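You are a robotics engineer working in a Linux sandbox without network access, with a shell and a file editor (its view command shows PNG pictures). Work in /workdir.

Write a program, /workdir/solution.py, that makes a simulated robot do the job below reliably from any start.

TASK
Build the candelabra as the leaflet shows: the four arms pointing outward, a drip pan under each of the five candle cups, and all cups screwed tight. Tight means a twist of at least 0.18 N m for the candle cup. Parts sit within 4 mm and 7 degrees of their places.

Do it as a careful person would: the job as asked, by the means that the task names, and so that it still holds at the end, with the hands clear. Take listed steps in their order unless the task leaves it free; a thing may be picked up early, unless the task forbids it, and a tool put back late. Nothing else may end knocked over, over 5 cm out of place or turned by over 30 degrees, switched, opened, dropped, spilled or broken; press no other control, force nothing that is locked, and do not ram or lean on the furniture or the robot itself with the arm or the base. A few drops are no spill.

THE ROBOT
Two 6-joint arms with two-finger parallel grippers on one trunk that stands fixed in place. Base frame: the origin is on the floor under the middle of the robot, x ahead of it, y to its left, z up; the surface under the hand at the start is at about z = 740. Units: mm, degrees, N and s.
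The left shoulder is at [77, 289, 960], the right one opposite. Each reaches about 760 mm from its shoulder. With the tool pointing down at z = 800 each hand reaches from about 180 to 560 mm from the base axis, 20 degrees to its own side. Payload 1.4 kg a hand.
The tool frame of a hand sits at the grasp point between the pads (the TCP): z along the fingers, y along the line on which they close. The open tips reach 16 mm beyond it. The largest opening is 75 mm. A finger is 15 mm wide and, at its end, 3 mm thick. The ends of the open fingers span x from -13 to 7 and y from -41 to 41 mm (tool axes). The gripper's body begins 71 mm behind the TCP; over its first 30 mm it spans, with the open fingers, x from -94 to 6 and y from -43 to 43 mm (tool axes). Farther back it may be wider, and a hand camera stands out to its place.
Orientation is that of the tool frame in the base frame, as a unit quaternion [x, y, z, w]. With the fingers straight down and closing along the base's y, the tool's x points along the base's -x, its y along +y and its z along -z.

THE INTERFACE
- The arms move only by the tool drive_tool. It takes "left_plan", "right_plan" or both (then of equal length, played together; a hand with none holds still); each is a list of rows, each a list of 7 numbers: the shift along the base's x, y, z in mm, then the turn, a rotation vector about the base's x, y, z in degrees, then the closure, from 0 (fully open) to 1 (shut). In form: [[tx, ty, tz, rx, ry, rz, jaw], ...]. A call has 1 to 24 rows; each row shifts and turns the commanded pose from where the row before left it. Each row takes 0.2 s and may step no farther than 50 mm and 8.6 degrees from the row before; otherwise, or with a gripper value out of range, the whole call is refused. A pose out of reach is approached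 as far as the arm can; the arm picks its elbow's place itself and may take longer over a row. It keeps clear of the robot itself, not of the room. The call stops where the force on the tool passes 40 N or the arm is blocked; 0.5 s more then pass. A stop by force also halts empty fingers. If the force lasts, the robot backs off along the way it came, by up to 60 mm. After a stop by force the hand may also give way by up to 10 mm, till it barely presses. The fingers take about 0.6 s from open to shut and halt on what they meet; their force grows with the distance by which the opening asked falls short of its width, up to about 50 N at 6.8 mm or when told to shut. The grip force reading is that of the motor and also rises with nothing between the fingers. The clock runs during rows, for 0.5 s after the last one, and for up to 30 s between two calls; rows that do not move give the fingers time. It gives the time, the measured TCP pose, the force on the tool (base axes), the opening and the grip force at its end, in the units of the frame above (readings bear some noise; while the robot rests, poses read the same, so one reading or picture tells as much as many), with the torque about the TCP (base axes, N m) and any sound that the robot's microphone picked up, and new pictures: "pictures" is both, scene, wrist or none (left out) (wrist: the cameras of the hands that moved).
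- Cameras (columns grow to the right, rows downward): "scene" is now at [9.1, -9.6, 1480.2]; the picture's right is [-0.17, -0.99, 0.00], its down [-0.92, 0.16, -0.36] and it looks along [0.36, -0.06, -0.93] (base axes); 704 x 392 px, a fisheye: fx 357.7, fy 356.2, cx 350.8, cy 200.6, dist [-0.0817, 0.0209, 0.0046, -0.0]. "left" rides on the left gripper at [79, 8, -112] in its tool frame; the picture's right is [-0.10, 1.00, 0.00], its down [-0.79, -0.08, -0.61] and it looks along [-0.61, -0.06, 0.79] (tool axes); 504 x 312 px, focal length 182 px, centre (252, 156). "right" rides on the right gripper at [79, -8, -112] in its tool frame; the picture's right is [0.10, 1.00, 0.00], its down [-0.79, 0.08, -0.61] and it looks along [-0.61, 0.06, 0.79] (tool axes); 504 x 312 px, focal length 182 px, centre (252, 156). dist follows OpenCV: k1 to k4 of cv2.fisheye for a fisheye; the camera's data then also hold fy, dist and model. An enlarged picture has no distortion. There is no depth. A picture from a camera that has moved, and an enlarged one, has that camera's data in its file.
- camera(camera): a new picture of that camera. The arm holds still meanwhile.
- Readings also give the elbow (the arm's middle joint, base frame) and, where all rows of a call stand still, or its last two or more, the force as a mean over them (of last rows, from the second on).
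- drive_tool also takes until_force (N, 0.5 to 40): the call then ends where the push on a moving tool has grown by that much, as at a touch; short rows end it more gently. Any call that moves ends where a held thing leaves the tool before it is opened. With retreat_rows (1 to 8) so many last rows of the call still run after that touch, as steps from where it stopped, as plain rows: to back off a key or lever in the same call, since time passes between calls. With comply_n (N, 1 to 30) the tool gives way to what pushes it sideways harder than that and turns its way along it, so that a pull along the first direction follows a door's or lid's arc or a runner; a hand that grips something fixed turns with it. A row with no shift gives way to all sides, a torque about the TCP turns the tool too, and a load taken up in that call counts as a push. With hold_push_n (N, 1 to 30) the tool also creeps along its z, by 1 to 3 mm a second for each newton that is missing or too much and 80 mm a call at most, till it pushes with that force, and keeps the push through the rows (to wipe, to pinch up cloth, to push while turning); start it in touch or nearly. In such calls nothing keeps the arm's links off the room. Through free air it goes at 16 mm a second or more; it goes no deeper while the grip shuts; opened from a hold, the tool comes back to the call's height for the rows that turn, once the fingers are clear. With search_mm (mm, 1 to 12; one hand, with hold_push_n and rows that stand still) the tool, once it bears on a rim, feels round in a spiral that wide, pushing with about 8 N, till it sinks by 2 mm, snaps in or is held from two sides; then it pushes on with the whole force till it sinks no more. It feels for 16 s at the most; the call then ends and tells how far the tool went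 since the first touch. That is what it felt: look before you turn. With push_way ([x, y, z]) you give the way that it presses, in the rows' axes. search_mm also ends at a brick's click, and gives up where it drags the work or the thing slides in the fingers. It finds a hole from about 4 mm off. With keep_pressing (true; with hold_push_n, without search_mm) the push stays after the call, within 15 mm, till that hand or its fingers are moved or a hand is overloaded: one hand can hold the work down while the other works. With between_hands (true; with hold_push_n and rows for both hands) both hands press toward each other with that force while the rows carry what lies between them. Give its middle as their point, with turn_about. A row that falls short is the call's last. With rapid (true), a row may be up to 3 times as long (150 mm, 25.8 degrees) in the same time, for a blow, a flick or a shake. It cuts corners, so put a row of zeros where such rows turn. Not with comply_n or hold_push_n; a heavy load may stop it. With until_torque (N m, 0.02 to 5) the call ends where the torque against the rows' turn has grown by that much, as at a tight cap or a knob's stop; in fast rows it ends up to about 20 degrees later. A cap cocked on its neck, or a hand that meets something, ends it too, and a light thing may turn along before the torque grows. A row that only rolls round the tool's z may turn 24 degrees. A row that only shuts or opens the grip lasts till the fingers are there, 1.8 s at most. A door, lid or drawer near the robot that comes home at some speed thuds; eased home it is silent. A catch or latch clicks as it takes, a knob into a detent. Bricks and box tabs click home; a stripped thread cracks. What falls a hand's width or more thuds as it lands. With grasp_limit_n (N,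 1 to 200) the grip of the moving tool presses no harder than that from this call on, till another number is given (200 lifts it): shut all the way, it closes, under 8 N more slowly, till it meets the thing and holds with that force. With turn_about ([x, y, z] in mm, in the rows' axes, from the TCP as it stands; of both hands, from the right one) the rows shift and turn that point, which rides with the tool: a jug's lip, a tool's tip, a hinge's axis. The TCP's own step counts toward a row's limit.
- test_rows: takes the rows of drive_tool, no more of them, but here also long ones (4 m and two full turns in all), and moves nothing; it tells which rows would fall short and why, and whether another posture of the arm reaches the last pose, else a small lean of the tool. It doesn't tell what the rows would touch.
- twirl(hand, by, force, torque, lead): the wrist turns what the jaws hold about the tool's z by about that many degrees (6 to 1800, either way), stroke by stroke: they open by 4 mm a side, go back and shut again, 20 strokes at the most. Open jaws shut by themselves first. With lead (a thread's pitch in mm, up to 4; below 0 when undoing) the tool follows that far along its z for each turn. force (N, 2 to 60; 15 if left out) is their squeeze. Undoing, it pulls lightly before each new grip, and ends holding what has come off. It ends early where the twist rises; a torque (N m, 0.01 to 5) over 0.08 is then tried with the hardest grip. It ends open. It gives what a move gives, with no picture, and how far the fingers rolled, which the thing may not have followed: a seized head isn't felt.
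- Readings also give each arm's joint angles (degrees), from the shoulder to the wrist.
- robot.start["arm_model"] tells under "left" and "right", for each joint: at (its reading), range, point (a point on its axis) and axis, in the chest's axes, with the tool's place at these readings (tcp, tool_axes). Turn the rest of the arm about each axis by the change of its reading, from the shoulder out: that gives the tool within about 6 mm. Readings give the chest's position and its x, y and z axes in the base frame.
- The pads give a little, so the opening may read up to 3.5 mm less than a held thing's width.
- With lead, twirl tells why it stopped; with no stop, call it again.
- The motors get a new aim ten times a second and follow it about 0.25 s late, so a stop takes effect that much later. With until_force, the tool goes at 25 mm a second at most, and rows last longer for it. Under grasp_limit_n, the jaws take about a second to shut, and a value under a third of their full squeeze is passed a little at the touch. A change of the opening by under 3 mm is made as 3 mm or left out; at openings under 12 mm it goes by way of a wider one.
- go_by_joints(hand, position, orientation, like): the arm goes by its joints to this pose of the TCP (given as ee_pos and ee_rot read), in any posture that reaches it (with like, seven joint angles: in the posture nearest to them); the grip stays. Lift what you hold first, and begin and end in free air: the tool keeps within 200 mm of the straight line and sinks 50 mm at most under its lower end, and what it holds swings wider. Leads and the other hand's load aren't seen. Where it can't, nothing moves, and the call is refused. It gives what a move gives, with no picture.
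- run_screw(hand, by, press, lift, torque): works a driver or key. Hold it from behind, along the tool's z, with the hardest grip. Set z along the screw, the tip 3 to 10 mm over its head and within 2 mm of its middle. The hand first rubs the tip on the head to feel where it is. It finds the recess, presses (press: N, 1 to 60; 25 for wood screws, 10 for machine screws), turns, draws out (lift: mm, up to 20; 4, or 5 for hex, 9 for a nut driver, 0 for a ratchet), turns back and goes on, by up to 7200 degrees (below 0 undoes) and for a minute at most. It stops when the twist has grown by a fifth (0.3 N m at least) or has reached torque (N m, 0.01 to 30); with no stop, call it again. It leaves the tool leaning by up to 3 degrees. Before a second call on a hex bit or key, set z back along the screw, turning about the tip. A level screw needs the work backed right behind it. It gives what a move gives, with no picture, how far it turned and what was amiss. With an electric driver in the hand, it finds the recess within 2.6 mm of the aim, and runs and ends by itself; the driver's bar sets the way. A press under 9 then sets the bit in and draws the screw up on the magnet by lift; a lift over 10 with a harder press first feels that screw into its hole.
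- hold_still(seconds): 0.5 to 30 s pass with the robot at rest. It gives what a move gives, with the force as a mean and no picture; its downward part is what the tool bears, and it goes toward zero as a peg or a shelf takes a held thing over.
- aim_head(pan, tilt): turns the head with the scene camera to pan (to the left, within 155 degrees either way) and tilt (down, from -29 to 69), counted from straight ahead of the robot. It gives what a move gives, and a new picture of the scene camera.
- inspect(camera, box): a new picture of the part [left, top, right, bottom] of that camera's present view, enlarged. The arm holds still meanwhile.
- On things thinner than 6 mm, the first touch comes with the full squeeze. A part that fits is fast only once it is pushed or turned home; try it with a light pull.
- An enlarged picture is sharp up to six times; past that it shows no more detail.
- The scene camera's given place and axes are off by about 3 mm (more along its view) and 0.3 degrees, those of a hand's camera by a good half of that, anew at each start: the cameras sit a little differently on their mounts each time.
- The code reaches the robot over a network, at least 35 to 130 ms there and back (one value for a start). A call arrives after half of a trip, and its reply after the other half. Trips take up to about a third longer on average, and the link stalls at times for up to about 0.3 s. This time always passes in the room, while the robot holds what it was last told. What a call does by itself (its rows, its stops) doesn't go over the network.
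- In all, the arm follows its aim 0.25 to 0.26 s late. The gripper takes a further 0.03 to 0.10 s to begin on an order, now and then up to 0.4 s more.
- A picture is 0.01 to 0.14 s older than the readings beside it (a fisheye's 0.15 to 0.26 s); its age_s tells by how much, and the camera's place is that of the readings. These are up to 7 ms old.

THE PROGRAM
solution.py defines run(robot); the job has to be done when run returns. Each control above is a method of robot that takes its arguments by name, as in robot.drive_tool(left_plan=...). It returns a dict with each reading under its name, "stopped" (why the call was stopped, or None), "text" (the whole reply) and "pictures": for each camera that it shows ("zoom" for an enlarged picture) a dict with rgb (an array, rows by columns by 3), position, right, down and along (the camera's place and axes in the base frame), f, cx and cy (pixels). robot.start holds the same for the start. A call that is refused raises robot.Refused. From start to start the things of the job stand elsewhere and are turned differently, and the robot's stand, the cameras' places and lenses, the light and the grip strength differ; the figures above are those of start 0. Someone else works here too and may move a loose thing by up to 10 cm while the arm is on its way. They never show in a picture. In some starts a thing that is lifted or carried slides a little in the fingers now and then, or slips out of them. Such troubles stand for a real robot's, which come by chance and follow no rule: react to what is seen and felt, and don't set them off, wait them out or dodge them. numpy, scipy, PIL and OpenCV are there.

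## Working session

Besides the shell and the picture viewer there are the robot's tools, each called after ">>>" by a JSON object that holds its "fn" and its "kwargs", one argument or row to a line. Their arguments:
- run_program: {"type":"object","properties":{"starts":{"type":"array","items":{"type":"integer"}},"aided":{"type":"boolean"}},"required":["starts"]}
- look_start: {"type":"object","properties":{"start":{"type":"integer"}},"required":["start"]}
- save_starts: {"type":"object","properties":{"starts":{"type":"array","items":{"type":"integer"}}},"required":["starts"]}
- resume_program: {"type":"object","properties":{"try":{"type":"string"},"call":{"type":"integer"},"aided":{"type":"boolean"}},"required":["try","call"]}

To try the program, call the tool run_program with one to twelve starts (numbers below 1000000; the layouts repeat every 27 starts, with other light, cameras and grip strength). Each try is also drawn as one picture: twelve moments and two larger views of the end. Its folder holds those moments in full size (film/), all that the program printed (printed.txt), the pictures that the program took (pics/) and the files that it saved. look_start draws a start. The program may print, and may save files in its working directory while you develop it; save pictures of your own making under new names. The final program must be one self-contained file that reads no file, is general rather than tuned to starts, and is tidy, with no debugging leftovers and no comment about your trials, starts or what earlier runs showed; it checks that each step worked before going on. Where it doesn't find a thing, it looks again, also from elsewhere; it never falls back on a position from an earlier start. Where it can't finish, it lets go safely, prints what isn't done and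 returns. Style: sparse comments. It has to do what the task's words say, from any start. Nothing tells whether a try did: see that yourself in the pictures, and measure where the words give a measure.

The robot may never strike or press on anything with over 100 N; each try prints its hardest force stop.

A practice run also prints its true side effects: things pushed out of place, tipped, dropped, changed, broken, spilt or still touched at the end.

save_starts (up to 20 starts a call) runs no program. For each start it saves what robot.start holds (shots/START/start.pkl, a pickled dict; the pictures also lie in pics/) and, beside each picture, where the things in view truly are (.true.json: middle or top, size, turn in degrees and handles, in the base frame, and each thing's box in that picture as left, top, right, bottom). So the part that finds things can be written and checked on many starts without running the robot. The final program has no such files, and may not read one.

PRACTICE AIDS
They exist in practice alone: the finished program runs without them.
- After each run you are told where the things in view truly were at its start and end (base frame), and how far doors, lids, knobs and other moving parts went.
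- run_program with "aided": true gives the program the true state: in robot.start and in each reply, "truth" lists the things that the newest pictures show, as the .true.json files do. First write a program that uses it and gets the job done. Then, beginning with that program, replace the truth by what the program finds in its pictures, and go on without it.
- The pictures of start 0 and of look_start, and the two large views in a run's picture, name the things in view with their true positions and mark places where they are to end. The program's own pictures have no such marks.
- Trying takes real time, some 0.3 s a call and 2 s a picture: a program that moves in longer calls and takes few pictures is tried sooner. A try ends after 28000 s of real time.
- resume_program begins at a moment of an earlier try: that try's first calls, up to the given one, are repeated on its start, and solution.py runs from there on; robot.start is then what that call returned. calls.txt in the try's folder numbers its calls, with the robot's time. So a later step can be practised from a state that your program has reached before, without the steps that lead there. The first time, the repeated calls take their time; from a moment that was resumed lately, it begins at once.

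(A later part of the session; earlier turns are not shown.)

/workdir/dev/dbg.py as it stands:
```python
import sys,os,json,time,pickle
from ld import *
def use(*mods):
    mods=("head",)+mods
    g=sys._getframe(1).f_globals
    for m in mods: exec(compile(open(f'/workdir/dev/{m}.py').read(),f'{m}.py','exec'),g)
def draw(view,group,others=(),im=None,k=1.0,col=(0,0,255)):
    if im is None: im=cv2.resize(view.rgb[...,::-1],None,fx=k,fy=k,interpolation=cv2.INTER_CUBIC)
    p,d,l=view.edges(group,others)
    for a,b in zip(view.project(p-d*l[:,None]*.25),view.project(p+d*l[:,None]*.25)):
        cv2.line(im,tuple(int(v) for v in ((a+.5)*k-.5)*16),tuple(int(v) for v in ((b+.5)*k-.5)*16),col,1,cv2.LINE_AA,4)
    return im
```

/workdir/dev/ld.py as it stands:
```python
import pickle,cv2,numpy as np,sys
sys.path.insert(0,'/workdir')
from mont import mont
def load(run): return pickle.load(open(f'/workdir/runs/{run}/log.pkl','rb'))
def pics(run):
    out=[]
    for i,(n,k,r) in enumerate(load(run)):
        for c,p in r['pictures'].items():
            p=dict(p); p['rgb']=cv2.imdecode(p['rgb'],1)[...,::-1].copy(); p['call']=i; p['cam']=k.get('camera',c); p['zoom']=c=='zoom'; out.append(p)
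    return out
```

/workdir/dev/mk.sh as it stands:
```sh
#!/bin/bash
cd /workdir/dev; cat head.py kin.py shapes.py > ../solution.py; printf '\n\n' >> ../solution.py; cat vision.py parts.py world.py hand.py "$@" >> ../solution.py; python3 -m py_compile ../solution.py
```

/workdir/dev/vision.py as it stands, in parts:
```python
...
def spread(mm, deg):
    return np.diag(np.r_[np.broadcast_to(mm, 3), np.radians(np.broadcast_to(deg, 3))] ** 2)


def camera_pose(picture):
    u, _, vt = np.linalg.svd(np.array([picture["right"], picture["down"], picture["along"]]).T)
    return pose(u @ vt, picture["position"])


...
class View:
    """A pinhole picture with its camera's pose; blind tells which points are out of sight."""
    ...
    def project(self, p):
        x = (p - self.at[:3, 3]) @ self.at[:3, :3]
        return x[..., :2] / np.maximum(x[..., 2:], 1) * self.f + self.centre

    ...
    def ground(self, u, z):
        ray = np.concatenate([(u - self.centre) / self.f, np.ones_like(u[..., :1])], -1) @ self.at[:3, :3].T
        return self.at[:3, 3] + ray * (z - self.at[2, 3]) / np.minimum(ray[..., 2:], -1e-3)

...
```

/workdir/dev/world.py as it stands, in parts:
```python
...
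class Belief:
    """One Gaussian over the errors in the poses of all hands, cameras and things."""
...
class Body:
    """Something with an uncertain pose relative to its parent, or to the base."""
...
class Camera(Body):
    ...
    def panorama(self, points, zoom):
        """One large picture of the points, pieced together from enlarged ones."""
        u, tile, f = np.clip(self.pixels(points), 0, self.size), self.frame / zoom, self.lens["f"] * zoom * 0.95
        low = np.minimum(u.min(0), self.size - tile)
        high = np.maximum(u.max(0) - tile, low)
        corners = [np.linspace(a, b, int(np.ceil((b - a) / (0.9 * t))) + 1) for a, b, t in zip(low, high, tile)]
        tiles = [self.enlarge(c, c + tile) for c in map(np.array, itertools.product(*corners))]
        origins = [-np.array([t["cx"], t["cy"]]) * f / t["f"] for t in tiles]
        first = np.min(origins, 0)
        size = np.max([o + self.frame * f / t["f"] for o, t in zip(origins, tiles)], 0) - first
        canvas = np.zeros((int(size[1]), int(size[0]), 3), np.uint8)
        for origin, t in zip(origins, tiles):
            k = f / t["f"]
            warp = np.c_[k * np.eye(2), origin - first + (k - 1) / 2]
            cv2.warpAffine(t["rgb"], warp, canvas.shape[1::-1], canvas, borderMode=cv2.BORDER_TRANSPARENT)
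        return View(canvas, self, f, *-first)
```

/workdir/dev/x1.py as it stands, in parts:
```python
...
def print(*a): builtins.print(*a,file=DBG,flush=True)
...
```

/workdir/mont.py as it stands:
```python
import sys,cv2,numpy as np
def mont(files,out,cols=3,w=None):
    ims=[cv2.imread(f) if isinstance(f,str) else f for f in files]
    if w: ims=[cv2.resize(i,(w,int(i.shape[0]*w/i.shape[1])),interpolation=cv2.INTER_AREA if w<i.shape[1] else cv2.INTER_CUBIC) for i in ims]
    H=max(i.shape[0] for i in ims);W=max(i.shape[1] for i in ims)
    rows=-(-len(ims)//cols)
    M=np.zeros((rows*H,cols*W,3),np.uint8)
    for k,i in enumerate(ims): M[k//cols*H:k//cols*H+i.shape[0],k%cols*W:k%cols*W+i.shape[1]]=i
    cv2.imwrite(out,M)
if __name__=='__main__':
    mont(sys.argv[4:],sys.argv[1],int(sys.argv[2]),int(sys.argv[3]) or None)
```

>>> {"fn": "run_program", "kwargs": {
  "starts": [0,1,2,3,4,5,6,7,8,9,12,18],
  "aided": true
}}

```text
start 0: the program ran to its end; ended at 8 s after 19 calls; force stops 0; side effects: none; picture: runs/015_start0/film.png
truly, at the start (base frame, mm): candelabra foot middle [499.0, 8.0, 830.0], turned -80.0 degrees; chased stem middle [501.0, 292.0, 762.0], turned 85.0 degrees; blue bead middle [353.0, 26.0, 749.0], turned 118.0 degrees; arm hub middle [615.0, 312.0, 753.0], turned 19.0 degrees; flanged neck middle [321.0, 112.0, 758.0], turned -18.0 degrees; scrolled arm middle [510.0, 131.0, 766.0], turned 48.0 degrees; drip pan middle [410.0, -184.0, 746.0], turned -93.0 degrees; scrolled arm middle [292.0, 217.0, 766.0], turned -91.0 degrees; drip pan middle [333.0, -146.0, 746.0], turned -94.0 degrees; scrolled arm middle [369.0, 349.0, 766.0], turned 91.0 degrees; drip pan middle [349.0, -363.0, 746.0], turned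 -25.0 degrees; scrolled arm middle [432.0, 279.0, 766.0], turned 2.0 degrees; drip pan middle [538.0, -139.0, 746.0], turned -68.0 degrees; drip pan middle [442.0, -301.0, 746.0], turned 140.0 degrees; candle cup middle [583.0, -273.0, 756.0], turned 173.0 degrees; candle cup middle [600.0, 16.0, 756.0], turned 60.0 degrees
truly, at the end (base frame, mm): candelabra foot middle [499.0, 8.0, 830.0], turned -80.0 degrees; chased stem middle [501.0, 292.0, 762.0], turned 85.0 degrees; blue bead middle [353.0, 26.0, 749.0], turned 118.0 degrees; arm hub middle [615.0, 312.0, 753.0], turned 19.0 degrees; flanged neck middle [321.0, 112.0, 758.0], turned -18.0 degrees; scrolled arm middle [510.0, 131.0, 766.0], turned 48.0 degrees; drip pan middle [410.0, -184.0, 746.0], turned -93.0 degrees; scrolled arm middle [292.0, 217.0, 766.0], turned -91.0 degrees; drip pan middle [333.0, -146.0, 746.0], turned -94.0 degrees; scrolled arm middle [369.0, 349.0, 766.0], turned 91.0 degrees; drip pan middle [349.0, -363.0, 746.0], turned -25.0 degrees; scrolled arm middle [432.0, 279.0, 766.0], turned 2.0 degrees; drip pan middle [538.0, -139.0, 746.0], turned -68.0 degrees; drip pan middle [442.0, -301.0, 746.0], turned 140.0 degrees; candle cup middle [583.0, -273.0, 756.0], turned 173.0 degrees; candle cup middle [600.0, 16.0, 756.0], turned 60.0 degrees

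start 1: the program ran to its end; ended at 9 s after 19 calls; force stops 0; side effects: none; picture: runs/015_start1/film.png
truly, at the start (base frame, mm): candelabra foot middle [505.0, 25.0, 830.0], turned 0.0 degrees; chased stem middle [538.0, 130.0, 762.0], turned -108.0 degrees; blue bead middle [552.0, 376.0, 749.0], turned 165.0 degrees; arm hub middle [521.0, 294.0, 753.0], turned 102.0 degrees; flanged neck middle [354.0, 375.0, 758.0], turned -109.0 degrees; scrolled arm middle [490.0, 148.0, 766.0], turned 89.0 degrees; drip pan middle [481.0, -149.0, 746.0], turned 165.0 degrees; scrolled arm middle [442.0, 294.0, 766.0], turned -34.0 degrees; drip pan middle [299.0, -115.0, 746.0], turned -30.0 degrees; scrolled arm middle [623.0, 329.0, 766.0], turned -46.0 degrees; drip pan middle [359.0, -222.0, 746.0], turned 16.0 degrees; scrolled arm middle [249.0, 269.0, 766.0], turned 97.0 degrees; drip pan middle [389.0, -51.0, 746.0], turned -154.0 degrees; drip pan middle [296.0, 31.0, 746.0], turned -96.0 degrees; candle cup middle [292.0, -307.0, 756.0], turned 89.0 degrees; candle cup middle [516.0, -310.0, 756.0], turned -90.0 degrees
truly, at the end (base frame, mm): candelabra foot middle [505.0, 25.0, 830.0], turned 0.0 degrees; chased stem middle [538.0, 130.0, 762.0], turned -108.0 degrees; blue bead middle [552.0, 376.0, 749.0], turned 165.0 degrees; arm hub middle [521.0, 294.0, 753.0], turned 102.0 degrees; flanged neck middle [354.0, 375.0, 758.0], turned -109.0 degrees; scrolled arm middle [490.0, 148.0, 766.0], turned 89.0 degrees; drip pan middle [481.0, -149.0, 746.0], turned 165.0 degrees; scrolled arm middle [442.0, 294.0, 766.0], turned -34.0 degrees; drip pan middle [299.0, -115.0, 746.0], turned -30.0 degrees; scrolled arm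 middle [623.0, 329.0, 766.0], turned -46.0 degrees; drip pan middle [359.0, -222.0, 746.0], turned 16.0 degrees; scrolled arm middle [249.0, 269.0, 766.0], turned 97.0 degrees; drip pan middle [389.0, -51.0, 746.0], turned -154.0 degrees; drip pan middle [296.0, 31.0, 746.0], turned -96.0 degrees; candle cup middle [292.0, -307.0, 756.0], turned 89.0 degrees; candle cup middle [516.0, -310.0, 756.0], turned -90.0 degrees

start 2: the program ran to its end; ended at 9 s after 19 calls; force stops 0; side effects: none; picture: runs/015_start2/film.png
truly, at the start (base frame, mm): candelabra foot middle [477.0, 168.0, 830.0], turned -102.0 degrees; chased stem middle [273.0, 504.0, 762.0], turned 178.0 degrees; blue bead middle [435.0, 481.0, 749.0], turned -46.0 degrees; arm hub middle [596.0, 473.0, 753.0], turned -68.0 degrees; flanged neck middle [531.0, 339.0, 758.0], turned 140.0 degrees; scrolled arm middle [329.0, 600.0, 766.0], turned -152.0 degrees; drip pan middle [228.0, 250.0, 746.0], turned 56.0 degrees; scrolled arm middle [277.0, 450.0, 766.0], turned 173.0 degrees; drip pan middle [476.0, -275.0, 746.0], turned 57.0 degrees; scrolled arm middle [372.0, 195.0, 766.0], turned -99.0 degrees; drip pan middle [264.0, 13.0, 746.0], turned -169.0 degrees; scrolled arm middle [306.0, 101.0, 766.0], turned 165.0 degrees; drip pan middle [512.0, -185.0, 746.0], turned -129.0 degrees; drip pan middle [386.0, 1.0, 746.0], turned -103.0 degrees; candle cup middle [495.0, -23.0, 756.0], turned -50.0 degrees; candle cup middle [348.0, 274.0, 756.0], turned -9.0 degrees
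truly, at the end (base frame, mm): candelabra foot middle [477.0, 168.0, 830.0], turned -102.0 degrees; chased stem middle [273.0, 504.0, 762.0], turned 178.0 degrees; blue bead middle [435.0, 481.0, 749.0], turned -46.0 degrees; arm hub middle [596.0, 473.0, 753.0], turned -68.0 degrees; flanged neck middle [531.0, 339.0, 758.0], turned 140.0 degrees; scrolled arm middle [329.0, 600.0, 766.0], turned -152.0 degrees; drip pan middle [228.0, 250.0, 746.0], turned 56.0 degrees; scrolled arm middle [277.0, 450.0, 766.0], turned 173.0 degrees; drip pan middle [476.0, -275.0, 746.0], turned 57.0 degrees; scrolled arm middle [372.0, 195.0, 766.0], turned -99.0 degrees; drip pan middle [264.0, 13.0, 746.0], turned -169.0 degrees; scrolled arm middle [306.0, 101.0, 766.0], turned 165.0 degrees; drip pan middle [512.0, -185.0, 746.0], turned -129.0 degrees; drip pan middle [386.0, 1.0, 746.0], turned -103.0 degrees; candle cup middle [495.0, -23.0, 756.0], turned -50.0 degrees; candle cup middle [348.0, 274.0, 756.0], turned -9.0 degrees

start 3: the program ran to its end; ended at 9 s after 19 calls; force stops 0; side effects: none; picture: runs/015_start3/film.png
truly, at the start (base frame, mm): candelabra foot middle [481.0, 72.0, 830.0], turned -94.0 degrees; chased stem middle [473.0, 435.0, 762.0], turned 102.0 degrees; blue bead middle [393.0, 366.0, 749.0], turned 43.0 degrees; arm hub middle [659.0, 371.0, 753.0], turned -22.0 degrees; flanged neck middle [525.0, 194.0, 758.0], turned -108.0 degrees; scrolled arm middle [524.0, 283.0, 766.0], turned -165.0 degrees; drip pan middle [351.0, 5.0, 746.0], turned -121.0 degrees; scrolled arm middle [331.0, 262.0, 772.0], turned 90.0 degrees; drip pan middle [280.0, -178.0, 746.0], turned -4.0 degrees; scrolled arm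 middle [298.0, 135.0, 766.0], turned 167.0 degrees; drip pan middle [367.0, -113.0, 746.0], turned 178.0 degrees; scrolled arm middle [438.0, 233.0, 766.0], turned -92.0 degrees; drip pan middle [460.0, -34.0, 746.0], turned -170.0 degrees; drip pan middle [381.0, -209.0, 746.0], turned 94.0 degrees; candle cup middle [258.0, -247.0, 756.0], turned 80.0 degrees; candle cup middle [525.0, -149.0, 756.0], turned -65.0 degrees
truly, at the end (base frame, mm): candelabra foot middle [481.0, 72.0, 830.0], turned -94.0 degrees; chased stem middle [473.0, 435.0, 762.0], turned 102.0 degrees; blue bead middle [393.0, 366.0, 749.0], turned 43.0 degrees; arm hub middle [659.0, 371.0, 753.0], turned -22.0 degrees; flanged neck middle [525.0, 194.0, 758.0], turned -108.0 degrees; scrolled arm middle [524.0, 283.0, 766.0], turned -165.0 degrees; drip pan middle [351.0, 5.0, 746.0], turned -121.0 degrees; scrolled arm middle [331.0, 262.0, 772.0], turned 90.0 degrees; drip pan middle [280.0, -178.0, 746.0], turned -4.0 degrees; scrolled arm middle [298.0, 135.0, 766.0], turned 167.0 degrees; drip pan middle [367.0, -113.0, 746.0], turned 178.0 degrees; scrolled arm middle [438.0, 233.0, 766.0], turned -92.0 degrees; drip pan middle [460.0, -34.0, 746.0], turned -170.0 degrees; drip pan middle [381.0, -209.0, 746.0], turned 94.0 degrees; candle cup middle [258.0, -247.0, 756.0], turned 80.0 degrees; candle cup middle [525.0, -149.0, 756.0], turned -65.0 degrees

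start 4: the program ran to its end; ended at 8 s after 19 calls; force stops 0; side effects: none; picture: runs/015_start4/film.png
truly, at the start (base frame, mm): candelabra foot middle [460.0, -115.0, 830.0], turned -105.0 degrees; chased stem middle [584.0, 302.0, 762.0], turned -124.0 degrees; blue bead middle [521.0, 257.0, 749.0], turned 40.0 degrees; arm hub middle [536.0, 185.0, 753.0], turned 33.0 degrees; flanged neck middle [263.0, -31.0, 758.0], turned -15.0 degrees; scrolled arm middle [252.0, -188.0, 766.0], turned -58.0 degrees; drip pan middle [391.0, 14.0, 746.0], turned 167.0 degrees; scrolled arm middle [440.0, 227.0, 766.0], turned -95.0 degrees; drip pan middle [268.0, -505.0, 746.0], turned 174.0 degrees; scrolled arm middle [368.0, 237.0, 766.0], turned 89.0 degrees; drip pan middle [288.0, -372.0, 746.0], turned 35.0 degrees; scrolled arm middle [443.0, 315.0, 766.0], turned -138.0 degrees; drip pan middle [328.0, -113.0, 746.0], turned 154.0 degrees; drip pan middle [587.0, -421.0, 746.0], turned -135.0 degrees; candle cup middle [331.0, -183.0, 756.0], turned 132.0 degrees; candle cup middle [535.0, -343.0, 756.0], turned -32.0 degrees
truly, at the end (base frame, mm): candelabra foot middle [460.0, -115.0, 830.0], turned -105.0 degrees; chased stem middle [584.0, 302.0, 762.0], turned -124.0 degrees; blue bead middle [521.0, 257.0, 749.0], turned 40.0 degrees; arm hub middle [536.0, 185.0, 753.0], turned 33.0 degrees; flanged neck middle [263.0, -31.0, 758.0], turned -15.0 degrees; scrolled arm middle [252.0, -188.0, 766.0], turned -58.0 degrees; drip pan middle [391.0, 14.0, 746.0], turned 167.0 degrees; scrolled arm middle [440.0, 227.0, 766.0], turned -95.0 degrees; drip pan middle [268.0, -505.0, 746.0], turned 174.0 degrees; scrolled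 arm middle [368.0, 237.0, 766.0], turned 89.0 degrees; drip pan middle [288.0, -372.0, 746.0], turned 35.0 degrees; scrolled arm middle [443.0, 315.0, 766.0], turned -138.0 degrees; drip pan middle [328.0, -113.0, 746.0], turned 154.0 degrees; drip pan middle [587.0, -421.0, 746.0], turned -135.0 degrees; candle cup middle [331.0, -183.0, 756.0], turned 132.0 degrees; candle cup middle [535.0, -343.0, 756.0], turned -32.0 degrees

start 5: the program ran to its end; ended at 10 s after 19 calls; force stops 0; side effects: none; picture: runs/015_start5/film.png
truly, at the start (base frame, mm): candelabra foot middle [427.0, 188.0, 830.0], turned -106.0 degrees; chased stem middle [435.0, 650.0, 762.0], turned -94.0 degrees; blue bead middle [485.0, 409.0, 749.0], turned 54.0 degrees; arm hub middle [536.0, 548.0, 753.0], turned 145.0 degrees; flanged neck middle [310.0, 626.0, 758.0], turned -110.0 degrees; scrolled arm middle [256.0, 146.0, 766.0], turned -143.0 degrees; drip pan middle [471.0, 308.0, 746.0], turned 63.0 degrees; scrolled arm middle [286.0, 312.0, 766.0], turned 141.0 degrees; drip pan middle [468.0, -122.0, 746.0], turned 17.0 degrees; scrolled arm middle [381.0, 557.0, 766.0], turned 129.0 degrees; drip pan middle [224.0, -105.0, 746.0], turned 174.0 degrees; scrolled arm middle [361.0, 322.0, 766.0], turned 62.0 degrees; drip pan middle [379.0, -204.0, 746.0], turned 134.0 degrees; drip pan middle [448.0, -45.0, 746.0], turned -7.0 degrees; candle cup middle [413.0, 42.0, 756.0], turned 171.0 degrees; candle cup middle [314.0, -115.0, 756.0], turned 16.0 degrees
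truly, at the end (base frame, mm): candelabra foot middle [427.0, 188.0, 830.0], turned -106.0 degrees; chased stem middle [435.0, 650.0, 762.0], turned -94.0 degrees; blue bead middle [485.0, 409.0, 749.0], turned 54.0 degrees; arm hub middle [536.0, 548.0, 753.0], turned 145.0 degrees; flanged neck middle [310.0, 626.0, 758.0], turned -110.0 degrees; scrolled arm middle [256.0, 146.0, 766.0], turned -143.0 degrees; drip pan middle [471.0, 308.0, 746.0], turned 63.0 degrees; scrolled arm middle [286.0, 312.0, 766.0], turned 141.0 degrees; drip pan middle [468.0, -122.0, 746.0], turned 17.0 degrees; scrolled arm middle [381.0, 557.0, 766.0], turned 129.0 degrees; drip pan middle [224.0, -105.0, 746.0], turned 174.0 degrees; scrolled arm middle [361.0, 322.0, 766.0], turned 62.0 degrees; drip pan middle [379.0, -204.0, 746.0], turned 134.0 degrees; drip pan middle [448.0, -45.0, 746.0], turned -7.0 degrees; candle cup middle [413.0, 42.0, 756.0], turned 171.0 degrees; candle cup middle [314.0, -115.0, 756.0], turned 16.0 degrees

start 6: the program ran to its end; ended at 9 s after 19 calls; force stops 0; side effects: none; picture: runs/015_start6/film.png
truly, at the start (base frame, mm): candelabra foot middle [501.0, 74.0, 830.0], turned -172.0 degrees; chased stem middle [235.0, 243.0, 762.0], turned -24.0 degrees; blue bead middle [461.0, -41.0, 749.0], turned 163.0 degrees; arm hub middle [603.0, 463.0, 753.0], turned 8.0 degrees; flanged neck middle [458.0, 466.0, 758.0], turned 3.0 degrees; scrolled arm middle [353.0, 170.0, 766.0], turned -16.0 degrees; drip pan middle [280.0, 3.0, 746.0], turned 104.0 degrees; scrolled arm middle [272.0, 145.0, 766.0], turned -109.0 degrees; drip pan middle [307.0, -184.0, 746.0], turned 111.0 degrees; scrolled arm middle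 [492.0, 207.0, 766.0], turned -123.0 degrees; drip pan middle [345.0, -77.0, 746.0], turned -126.0 degrees; scrolled arm middle [528.0, -78.0, 766.0], turned -73.0 degrees; drip pan middle [482.0, -202.0, 746.0], turned -81.0 degrees; drip pan middle [386.0, 102.0, 746.0], turned -66.0 degrees; candle cup middle [288.0, -269.0, 756.0], turned 129.0 degrees; candle cup middle [433.0, -383.0, 756.0], turned 133.0 degrees
truly, at the end (base frame, mm): candelabra foot middle [501.0, 74.0, 830.0], turned -172.0 degrees; chased stem middle [235.0, 243.0, 762.0], turned -24.0 degrees; blue bead middle [461.0, -41.0, 749.0], turned 163.0 degrees; arm hub middle [603.0, 463.0, 753.0], turned 8.0 degrees; flanged neck middle [458.0, 466.0, 758.0], turned 3.0 degrees; scrolled arm middle [353.0, 170.0, 766.0], turned -16.0 degrees; drip pan middle [280.0, 3.0, 746.0], turned 104.0 degrees; scrolled arm middle [272.0, 145.0, 766.0], turned -109.0 degrees; drip pan middle [307.0, -184.0, 746.0], turned 111.0 degrees; scrolled arm middle [492.0, 207.0, 766.0], turned -123.0 degrees; drip pan middle [345.0, -77.0, 746.0], turned -126.0 degrees; scrolled arm middle [528.0, -78.0, 766.0], turned -73.0 degrees; drip pan middle [482.0, -202.0, 746.0], turned -81.0 degrees; drip pan middle [386.0, 102.0, 746.0], turned -66.0 degrees; candle cup middle [288.0, -269.0, 756.0], turned 129.0 degrees; candle cup middle [433.0, -383.0, 756.0], turned 133.0 degrees

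start 7: the program ran to its end; ended at 10 s after 19 calls; force stops 0; side effects: none; picture: runs/015_start7/film.png
truly, at the start (base frame, mm): candelabra foot middle [645.0, -52.0, 830.0], turned 81.0 degrees; chased stem middle [509.0, -71.0, 762.0], turned -92.0 degrees; blue bead middle [653.0, 293.0, 749.0], turned -14.0 degrees; arm hub middle [626.0, 199.0, 753.0], turned 11.0 degrees; flanged neck middle [583.0, 281.0, 758.0], turned -154.0 degrees; scrolled arm middle [670.0, 65.0, 766.0], turned 24.0 degrees; drip pan middle [670.0, -188.0, 746.0], turned -134.0 degrees; scrolled arm middle [465.0, 251.0, 766.0], turned 15.0 degrees; drip pan middle [500.0, -340.0, 746.0], turned -102.0 degrees; scrolled arm middle [484.0, -211.0, 766.0], turned -37.0 degrees; drip pan middle [439.0, -64.0, 746.0], turned 71.0 degrees; scrolled arm middle [462.0, -144.0, 766.0], turned 7.0 degrees; drip pan middle [404.0, -283.0, 746.0], turned -4.0 degrees; drip pan middle [568.0, -551.0, 746.0], turned 35.0 degrees; candle cup middle [590.0, -396.0, 756.0], turned 134.0 degrees; candle cup middle [579.0, -224.0, 756.0], turned 11.0 degrees
truly, at the end (base frame, mm): candelabra foot middle [645.0, -52.0, 830.0], turned 81.0 degrees; chased stem middle [509.0, -71.0, 762.0], turned -92.0 degrees; blue bead middle [653.0, 293.0, 749.0], turned -14.0 degrees; arm hub middle [626.0, 199.0, 753.0], turned 11.0 degrees; flanged neck middle [583.0, 281.0, 758.0], turned -154.0 degrees; scrolled arm middle [670.0, 65.0, 766.0], turned 24.0 degrees; drip pan middle [670.0, -188.0, 746.0], turned -134.0 degrees; scrolled arm middle [465.0, 251.0, 766.0], turned 15.0 degrees; drip pan middle [500.0, -340.0, 746.0], turned -102.0 degrees; scrolled arm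 middle [484.0, -211.0, 766.0], turned -37.0 degrees; drip pan middle [439.0, -64.0, 746.0], turned 71.0 degrees; scrolled arm middle [462.0, -144.0, 766.0], turned 7.0 degrees; drip pan middle [404.0, -283.0, 746.0], turned -4.0 degrees; drip pan middle [568.0, -551.0, 746.0], turned 35.0 degrees; candle cup middle [590.0, -396.0, 756.0], turned 134.0 degrees; candle cup middle [579.0, -224.0, 756.0], turned 11.0 degrees

start 8: the program ran to its end; ended at 9 s after 19 calls; force stops 0; side effects: none; picture: runs/015_start8/film.png
truly, at the start (base frame, mm): candelabra foot middle [541.0, 99.0, 830.0], turned 3.0 degrees; chased stem middle [646.0, -81.0, 762.0], turned -162.0 degrees; blue bead middle [402.0, 6.0, 749.0], turned 118.0 degrees; arm hub middle [472.0, 461.0, 753.0], turned 81.0 degrees; flanged neck middle [644.0, 334.0, 758.0], turned -121.0 degrees; scrolled arm middle [639.0, 168.0, 766.0], turned 77.0 degrees; drip pan middle [386.0, -80.0, 746.0], turned -89.0 degrees; scrolled arm middle [524.0, -5.0, 766.0], turned 30.0 degrees; drip pan middle [361.0, -253.0, 746.0], turned -14.0 degrees; scrolled arm middle [343.0, 271.0, 766.0], turned -115.0 degrees; drip pan middle [457.0, -158.0, 746.0], turned -75.0 degrees; scrolled arm middle [555.0, 357.0, 766.0], turned 22.0 degrees; drip pan middle [389.0, 106.0, 746.0], turned 179.0 degrees; drip pan middle [593.0, -277.0, 746.0], turned 40.0 degrees; candle cup middle [523.0, -245.0, 756.0], turned -116.0 degrees; candle cup middle [456.0, -264.0, 756.0], turned 116.0 degrees
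truly, at the end (base frame, mm): candelabra foot middle [541.0, 99.0, 830.0], turned 3.0 degrees; chased stem middle [646.0, -81.0, 762.0], turned -162.0 degrees; blue bead middle [402.0, 6.0, 749.0], turned 118.0 degrees; arm hub middle [472.0, 461.0, 753.0], turned 81.0 degrees; flanged neck middle [644.0, 334.0, 758.0], turned -121.0 degrees; scrolled arm middle [639.0, 168.0, 766.0], turned 77.0 degrees; drip pan middle [386.0, -80.0, 746.0], turned -89.0 degrees; scrolled arm middle [524.0, -5.0, 766.0], turned 30.0 degrees; drip pan middle [361.0, -253.0, 746.0], turned -14.0 degrees; scrolled arm middle [343.0, 271.0, 766.0], turned -115.0 degrees; drip pan middle [457.0, -158.0, 746.0], turned -75.0 degrees; scrolled arm middle [555.0, 357.0, 766.0], turned 22.0 degrees; drip pan middle [389.0, 106.0, 746.0], turned 179.0 degrees; drip pan middle [593.0, -277.0, 746.0], turned 40.0 degrees; candle cup middle [523.0, -245.0, 756.0], turned -116.0 degrees; candle cup middle [456.0, -264.0, 756.0], turned 116.0 degrees

start 9: the program ran to its end; ended at 9 s after 19 calls; force stops 0; side effects: none; picture: runs/015_start9/film.png
truly, at the start (base frame, mm): candelabra foot middle [489.0, 32.0, 830.0], turned 0.0 degrees; chased stem middle [315.0, 191.0, 762.0], turned 34.0 degrees; blue bead middle [580.0, 184.0, 749.0], turned 8.0 degrees; arm hub middle [672.0, 452.0, 753.0], turned -170.0 degrees; flanged neck middle [582.0, 370.0, 758.0], turned 60.0 degrees; scrolled arm middle [500.0, 432.0, 766.0], turned 138.0 degrees; drip pan middle [593.0, 72.0, 746.0], turned 167.0 degrees; scrolled arm middle [491.0, 521.0, 766.0], turned 132.0 degrees; drip pan middle [470.0, -249.0, 746.0], turned -13.0 degrees; scrolled arm middle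 [323.0, 234.0, 747.0], turned 169.0 degrees; drip pan middle [325.0, 61.0, 746.0], turned 13.0 degrees; scrolled arm middle [438.0, 347.0, 773.0], turned -36.0 degrees; drip pan middle [453.0, 182.0, 746.0], turned 149.0 degrees; drip pan middle [570.0, -149.0, 746.0], turned 129.0 degrees; candle cup middle [328.0, -129.0, 756.0], turned -79.0 degrees; candle cup middle [389.0, 170.0, 756.0], turned -6.0 degrees
truly, at the end (base frame, mm): candelabra foot middle [489.0, 32.0, 830.0], turned 0.0 degrees; chased stem middle [315.0, 191.0, 762.0], turned 34.0 degrees; blue bead middle [580.0, 184.0, 749.0], turned 8.0 degrees; arm hub middle [672.0, 452.0, 753.0], turned -170.0 degrees; flanged neck middle [582.0, 370.0, 758.0], turned 60.0 degrees; scrolled arm middle [500.0, 432.0, 766.0], turned 138.0 degrees; drip pan middle [593.0, 72.0, 746.0], turned 167.0 degrees; scrolled arm middle [491.0, 521.0, 766.0], turned 132.0 degrees; drip pan middle [470.0, -249.0, 746.0], turned -13.0 degrees; scrolled arm middle [323.0, 234.0, 747.0], turned 169.0 degrees; drip pan middle [325.0, 61.0, 746.0], turned 13.0 degrees; scrolled arm middle [438.0, 347.0, 773.0], turned -36.0 degrees; drip pan middle [453.0, 182.0, 746.0], turned 149.0 degrees; drip pan middle [570.0, -149.0, 746.0], turned 129.0 degrees; candle cup middle [328.0, -129.0, 756.0], turned -79.0 degrees; candle cup middle [389.0, 170.0, 756.0], turned -6.0 degrees

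start 12: the program ran to its end; ended at 9 s after 19 calls; force stops 0; side effects: none; picture: runs/015_start12/film.png
truly, at the start (base frame, mm): candelabra foot middle [480.0, 201.0, 830.0], turned -58.0 degrees; chased stem middle [292.0, 115.0, 762.0], turned -112.0 degrees; blue bead middle [526.0, 83.0, 749.0], turned 3.0 degrees; arm hub middle [307.0, 548.0, 753.0], turned -36.0 degrees; scrolled arm middle [404.0, 600.0, 766.0], turned -62.0 degrees; drip pan middle [486.0, -70.0, 746.0], turned -58.0 degrees; scrolled arm middle [357.0, 207.0, 766.0], turned -96.0 degrees; drip pan middle [351.0, 307.0, 746.0], turned 32.0 degrees; scrolled arm middle [332.0, 436.0, 773.0], turned -178.0 degrees; drip pan middle [558.0, -233.0, 746.0], turned 57.0 degrees; scrolled arm middle [497.0, 535.0, 766.0], turned -13.0 degrees; drip pan middle [395.0, 8.0, 746.0], turned 87.0 degrees; drip pan middle [269.0, -74.0, 746.0], turned 57.0 degrees; candle cup middle [462.0, 2.0, 756.0], turned -97.0 degrees; candle cup middle [335.0, -48.0, 756.0], turned 178.0 degrees; candle cup middle [369.0, -177.0, 756.0], turned -96.0 degrees
truly, at the end (base frame, mm): candelabra foot middle [480.0, 201.0, 830.0], turned -58.0 degrees; chased stem middle [292.0, 115.0, 762.0], turned -112.0 degrees; blue bead middle [526.0, 83.0, 749.0], turned 3.0 degrees; arm hub middle [307.0, 548.0, 753.0], turned -36.0 degrees; flanged neck middle [522.0, 415.0, 758.0], turned -148.0 degrees; scrolled arm middle [404.0, 600.0, 766.0], turned -62.0 degrees; drip pan middle [486.0, -70.0, 746.0], turned -58.0 degrees; scrolled arm middle [357.0, 207.0, 766.0], turned -96.0 degrees; drip pan middle [351.0, 307.0, 746.0], turned 32.0 degrees; scrolled arm middle [332.0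, 436.0, 773.0], turned -178.0 degrees; drip pan middle [558.0, -233.0, 746.0], turned 57.0 degrees; scrolled arm middle [497.0, 535.0, 766.0], turned -13.0 degrees; drip pan middle [395.0, 8.0, 746.0], turned 87.0 degrees; drip pan middle [269.0, -74.0, 746.0], turned 57.0 degrees; candle cup middle [462.0, 2.0, 756.0], turned -97.0 degrees; candle cup middle [335.0, -48.0, 756.0], turned 178.0 degrees

start 18: the program ran to its end; ended at 8 s after 19 calls; force stops 0; side effects: none; picture: runs/015_start18/film.png
truly, at the start (base frame, mm): candelabra foot middle [467.0, 30.0, 830.0], turned 176.0 degrees; chased stem middle [610.0, 266.0, 762.0], turned -143.0 degrees; blue bead middle [599.0, 91.0, 749.0], turned 167.0 degrees; arm hub middle [636.0, 372.0, 753.0], turned 119.0 degrees; flanged neck middle [505.0, 364.0, 758.0], turned 23.0 degrees; scrolled arm middle [423.0, 131.0, 766.0], turned 21.0 degrees; drip pan middle [317.0, -26.0, 746.0], turned 5.0 degrees; scrolled arm middle [395.0, 287.0, 773.0], turned -148.0 degrees; drip pan middle [301.0, -242.0, 746.0], turned 150.0 degrees; scrolled arm middle [322.0, 85.0, 766.0], turned 49.0 degrees; drip pan middle [453.0, -405.0, 746.0], turned -168.0 degrees; scrolled arm middle [569.0, 218.0, 766.0], turned -3.0 degrees; drip pan middle [444.0, -224.0, 746.0], turned -23.0 degrees; drip pan middle [607.0, -388.0, 746.0], turned 29.0 degrees; candle cup middle [460.0, -122.0, 756.0], turned 50.0 degrees; candle cup middle [573.0, -69.0, 756.0], turned -29.0 degrees
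truly, at the end (base frame, mm): candelabra foot middle [467.0, 30.0, 830.0], turned 176.0 degrees; chased stem middle [610.0, 266.0, 762.0], turned -143.0 degrees; blue bead middle [599.0, 91.0, 749.0], turned 167.0 degrees; arm hub middle [636.0, 372.0, 753.0], turned 119.0 degrees; flanged neck middle [505.0, 364.0, 758.0], turned 23.0 degrees; scrolled arm middle [423.0, 131.0, 766.0], turned 21.0 degrees; drip pan middle [317.0, -26.0, 746.0], turned 5.0 degrees; scrolled arm middle [395.0, 287.0, 773.0], turned -148.0 degrees; drip pan middle [301.0, -242.0, 746.0], turned 150.0 degrees; scrolled arm middle [322.0, 85.0, 766.0], turned 49.0 degrees; drip pan middle [453.0, -405.0, 746.0], turned -168.0 degrees; scrolled arm middle [569.0, 218.0, 766.0], turned -3.0 degrees; drip pan middle [444.0, -224.0, 746.0], turned -23.0 degrees; drip pan middle [607.0, -388.0, 746.0], turned 29.0 degrees; candle cup middle [460.0, -122.0, 756.0], turned 50.0 degrees; candle cup middle [573.0, -69.0, 756.0], turned -29.0 degrees
```

```bash
cd /workdir; ls runs | tail -13; cat runs/015_start9/calls.txt | tr '\n' ';'; python3 -c "
import cv2
for n in ('pano','left'): print(cv2.imread(f'runs/015_start9/{n}.png').shape)"
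```

```text
014_start0
015_start0
015_start1
015_start12
015_start18
015_start2
015_start3
015_start4
015_start5
015_start6
015_start7
015_start8
015_start9
1 2.8 s drive_tool;2 5.7 s drive_tool;3 6.9 s aim_head;4 7.0 s inspect;5 7.1 s inspect;6 7.2 s inspect;7 7.3 s inspect;8 7.4 s inspect;9 7.5 s inspect;10 7.7 s inspect;11 7.8 s inspect;12 8.1 s inspect;13 8.2 s inspect;14 8.3 s inspect;15 8.4 s inspect;16 8.5 s inspect;17 8.6 s inspect;18 8.7 s inspect;19 8.8 s inspect;(1277, 2910, 3)
(296, 1436, 3)
```

```bash
cd /workdir; python3 mont.py /tmp/a.png 2 900 runs/015_start{2,5,9,12,4,7}/pano.png
```

```text
(no output)
```

View /tmp/a.png

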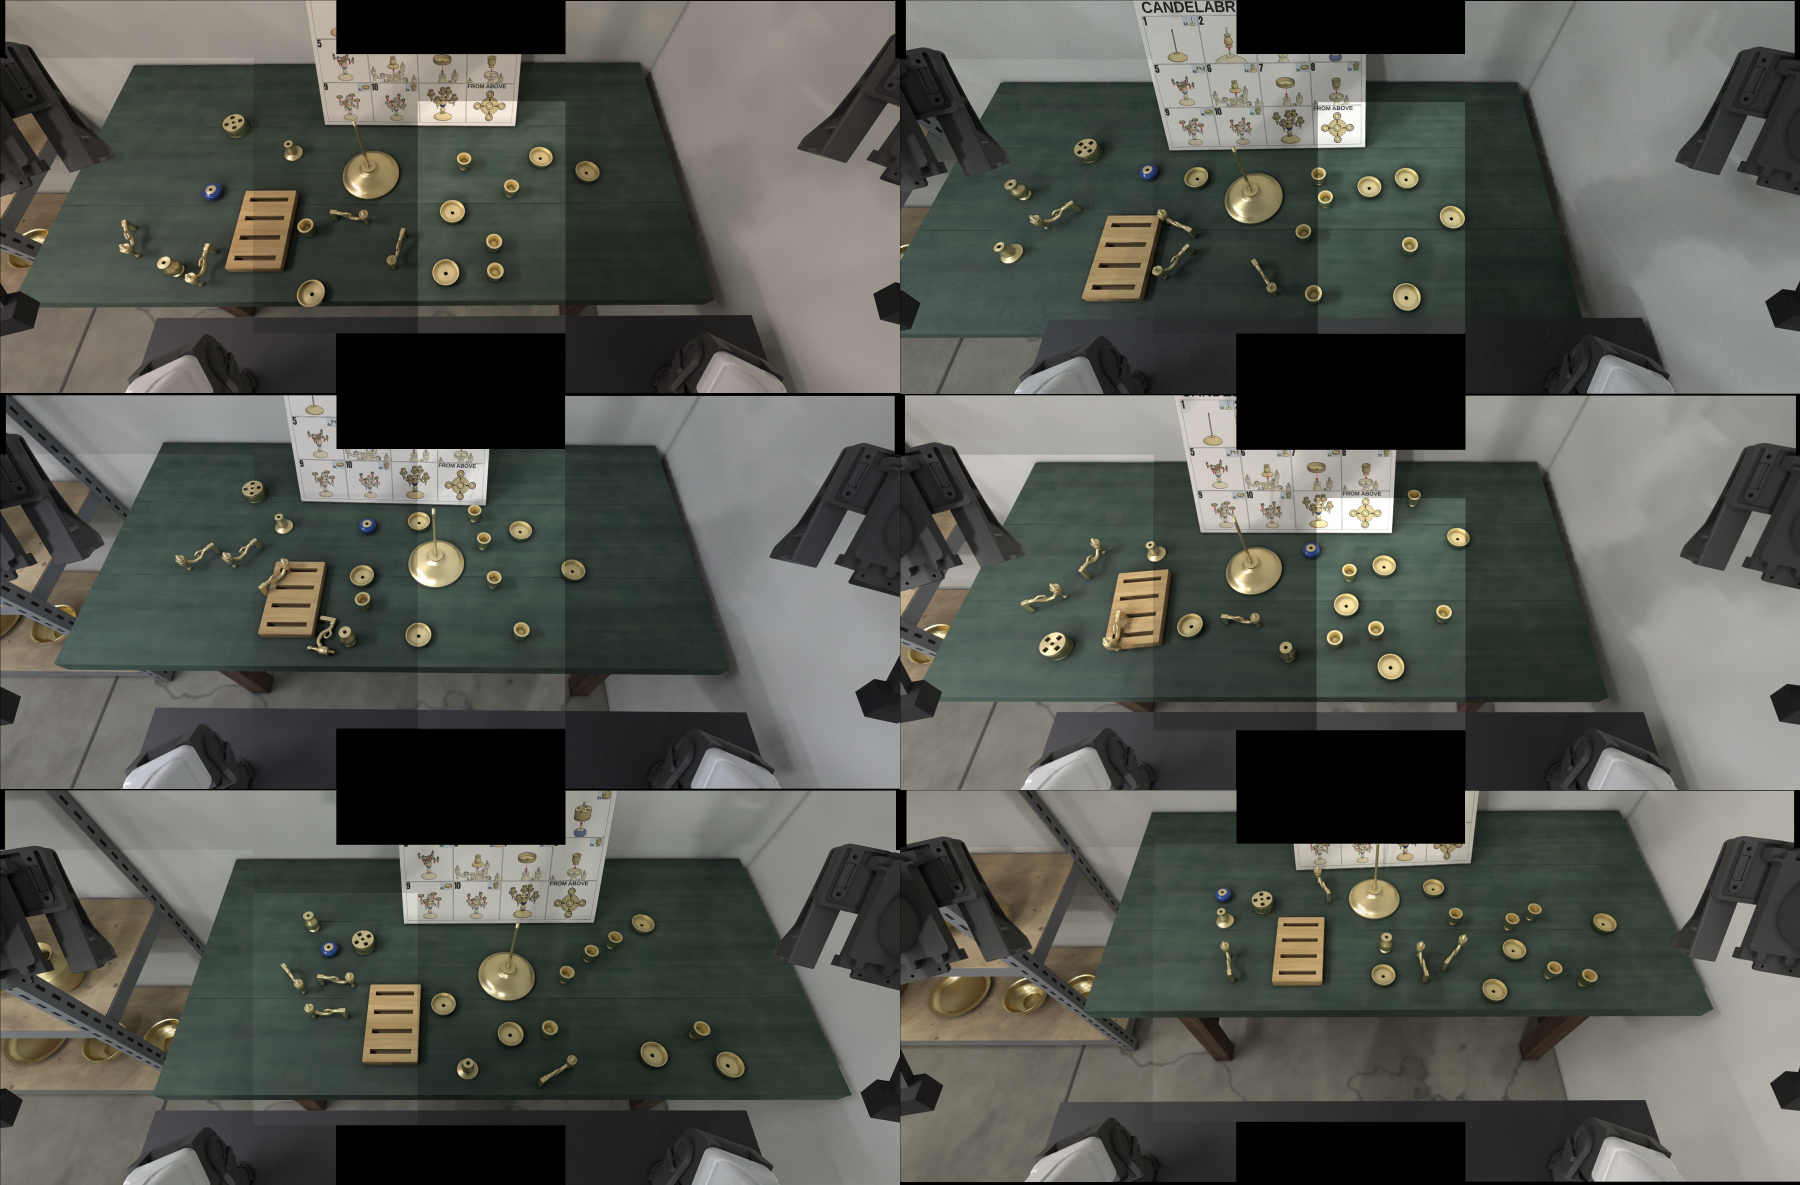

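```bash
cd /workdir/dev; cat > pv.py <<'E'
from dbg import *
use('kin','shapes','vision','parts','world')
class C:
    def __init__(s,p): s.pose=p
def pano(n,name='pano'):
    at,f,c=pickle.load(open(f'/workdir/runs/015_start{n}/{name}.pkl','rb'))
    return View(cv2.imread(f'/workdir/runs/015_start{n}/{name}.png')[...,::-1].copy(),C(at),f,*(c+.5))
E
cat > t.py <<'E'
from pv import *
ims=[]
for n,p in ((3,(331,262)),(9,(438,347)),(9,(323,234)),(12,(332,436)),(18,(395,287)),(5,(340,340))):
    v=pano(n); u=v.project(np.array([*p,765.])).astype(int); ims.append(cv2.resize(v.rgb[u[1]-110:u[1]+110,u[0]-110:u[0]+110,::-1],None,fx=2.2,fy=2.2,interpolation=cv2.INTER_CUBIC))
cv2.imwrite('/tmp/a.png',np.vstack([np.hstack(ims[:3]),np.hstack(ims[3:])]))
E
python3 t.py; cd ..; python3 -c "
import cv2
a=cv2.imread('runs/015_start9/film.png'); print(a.shape); cv2.imwrite('/tmp/b.png',a[a.shape[0]//2:])"
```

```text
(1000, 1280, 3)
```

View /tmp/a.png

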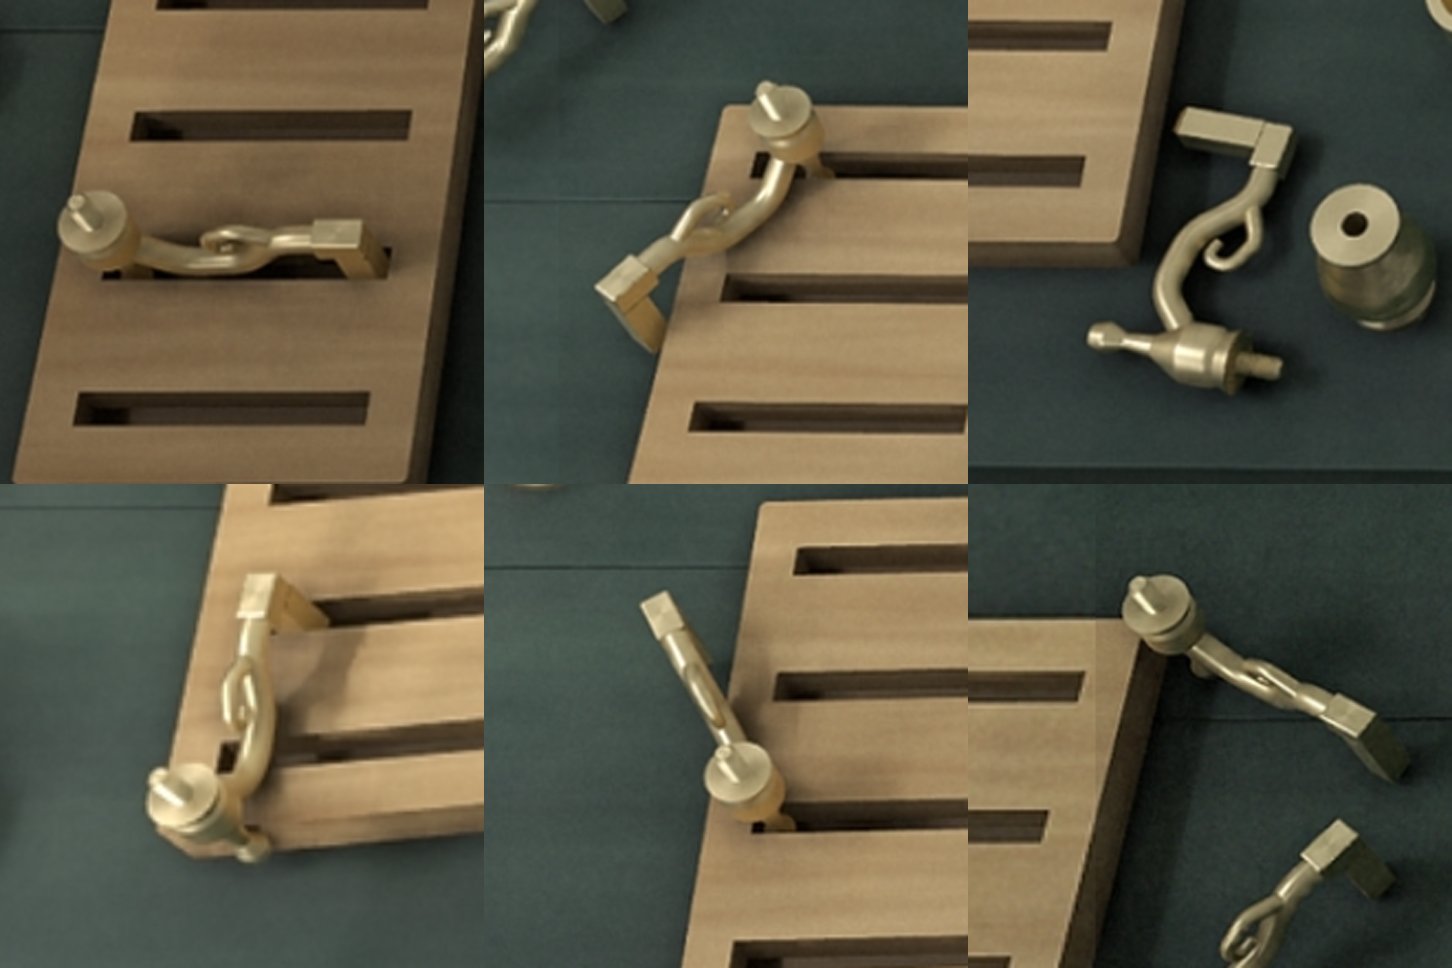

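View /tmp/b.png

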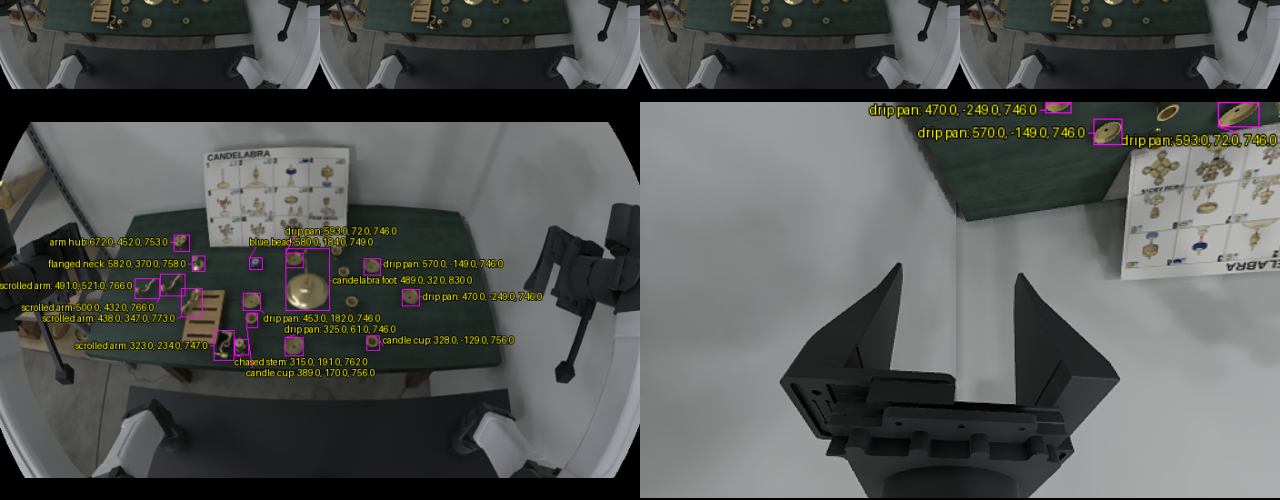

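```bash
cd /workdir/dev; python3 - <<'E'
s=open('world.py').read()
a=s.index("        canvas = np.zeros(")
s=s[:a]+'''        canvas = np.zeros((int(size[1]), int(size[0]), 3), np.uint8)
        for origin, t in zip(origins, tiles):
            k = f / t["f"]
            warp = np.c_[k * np.eye(2), origin - first + (k - 1) / 2]
            layer = cv2.warpAffine(np.maximum(t["rgb"], 1), warp, canvas.shape[1::-1], flags=cv2.INTER_NEAREST)
            old, new = canvas[::4, ::4].reshape(-1, 3), layer[::4, ::4].reshape(-1, 3)
            shared = (np.minimum(old, new).min(1) > 8) & (np.maximum(old, new).max(1) < 180)
            gain = old[shared].mean(0) / new[shared].mean(0) if shared.sum() > 50 else np.ones(3)
            cv2.warpAffine(cv2.transform(t["rgb"], np.diag(gain)), warp, canvas.shape[1::-1], canvas, borderMode=cv2.BORDER_TRANSPARENT)
        return View(canvas, self, f, *-first)
'''
open('world.py','w').write(s)
E
cat > pv.py <<'E'
from dbg import *
use('kin','shapes','vision','parts','world')
np.set_printoptions(suppress=True,precision=2,linewidth=170)
STARTS=[0,1,2,3,4,5,6,7,8,9,12,18]
def seq(fn):
    with open(fn,'rb') as f:
        while True:
            try: yield pickle.load(f)
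            except EOFError: return
def unstrip(r):
    r=dict(r); r['pictures']={k:{a:(b if a!='rgb' else cv2.imdecode(b,1)[...,::-1].copy()) for a,b in p.items()} for k,p in r['pictures'].items()}; return r
class Fake:
    def __init__(s,n):
        s.L=list(seq(f'/workdir/runs/015_start{n}/log.seq')); s.start=unstrip(s.L[0][2]); s.i=3
        s.truth=[e[2]['truth'] for e in s.L if e[0]=='aim_head'][0]
    def inspect(s,**kw): s.i+=1; return unstrip(s.L[s.i][2])
def pano(n):
    r=Fake(n); bel=Belief(); head=Body(bel,None,camera_pose(r.L[3][2]['pictures']['scene']),spread(0,0)); sc=Camera(r,bel,'scene',head,np.eye(4),spread([1.8,1.8,3],.2))
    v=sc.panorama(np.array([(x,y,740) for x in (180,470,800) for y in (-760,0,760)],float),4); v.robot=r; return v
E
cat > t.py <<'E'
from pv import *
ims=[]
for n in (2,5,12,7):
    t0=time.time(); v=pano(n); print(time.time()-t0)
    rgb=cv2.GaussianBlur(cv2.resize(v.rgb,None,fx=.5,fy=.5,interpolation=cv2.INTER_AREA).astype(np.float32),(0,0),.6); r,g,b=np.moveaxis(rgb,2,0); L=r+g+b+20
    w=(r-b)/L; gr=(g-r)/L
    u=(v.project(np.array([(x,y,740.) for x in range(390,600,20) for y in range(-400,400,20)]))/2).astype(int)
    m=[np.median(a[u[:,1],u[:,0]]) for a in (L,w,gr)]; print(n,m)
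    ims.append(np.hstack([rgb[60:560,150:1100,::-1],np.dstack([128+(m[1]-w)*500,128+(gr-m[2])*500,128+(w-m[1])*500])[60:560,150:1100]]))
cv2.imwrite('/tmp/a.png',np.vstack(ims[:3]).clip(0,255))
v=pano(9); col=v.rgb[700:1200,1900].astype(int); k=np.abs(np.diff(col.sum(1))); print([(700+i,k[i]) for i in np.argsort(-k)[:6]])
for row in (1005,1012,1020): print(row,v.ground(np.array([1900.,row]),893))
print(v.ground(np.array([[155*3.233,313*3.233],[750*3.233,314*3.233]]),893))
E
python3 t.py
```

```text
0.3741631507873535
2 [np.float32(170.32608), np.float32(0.007306067), np.float32(0.043378346)]
0.34586310386657715
5 [np.float32(170.73367), np.float32(-0.024449948), np.float32(0.06367853)]
0.31021952629089355
12 [np.float32(189.568), np.float32(-0.01652287), np.float32(0.05477073)]
0.3085024356842041
7 [np.float32(184.55612), np.float32(-0.008924546), np.float32(0.054087672)]
[(np.int64(1024), np.int64(50)), (np.int64(973), np.int64(37)), (np.int64(1023), np.int64(34)), (np.int64(972), np.int64(24)), (np.int64(885), np.int64(23)), (np.int64(974), np.int64(13))]
1005 [ 163.65 -191.3   893.  ]
1012 [ 160.67 -190.82  893.  ]
1020 [ 157.29 -190.27  893.  ]
[[ 160.15  412.7   893.  ]
 [ 159.54 -416.72  893.  ]][ WARN:0@1.668] global loadsave.cpp:1063 imwrite_ Unsupported depth image for selected encoder is fallbacked to CV_8U.
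```

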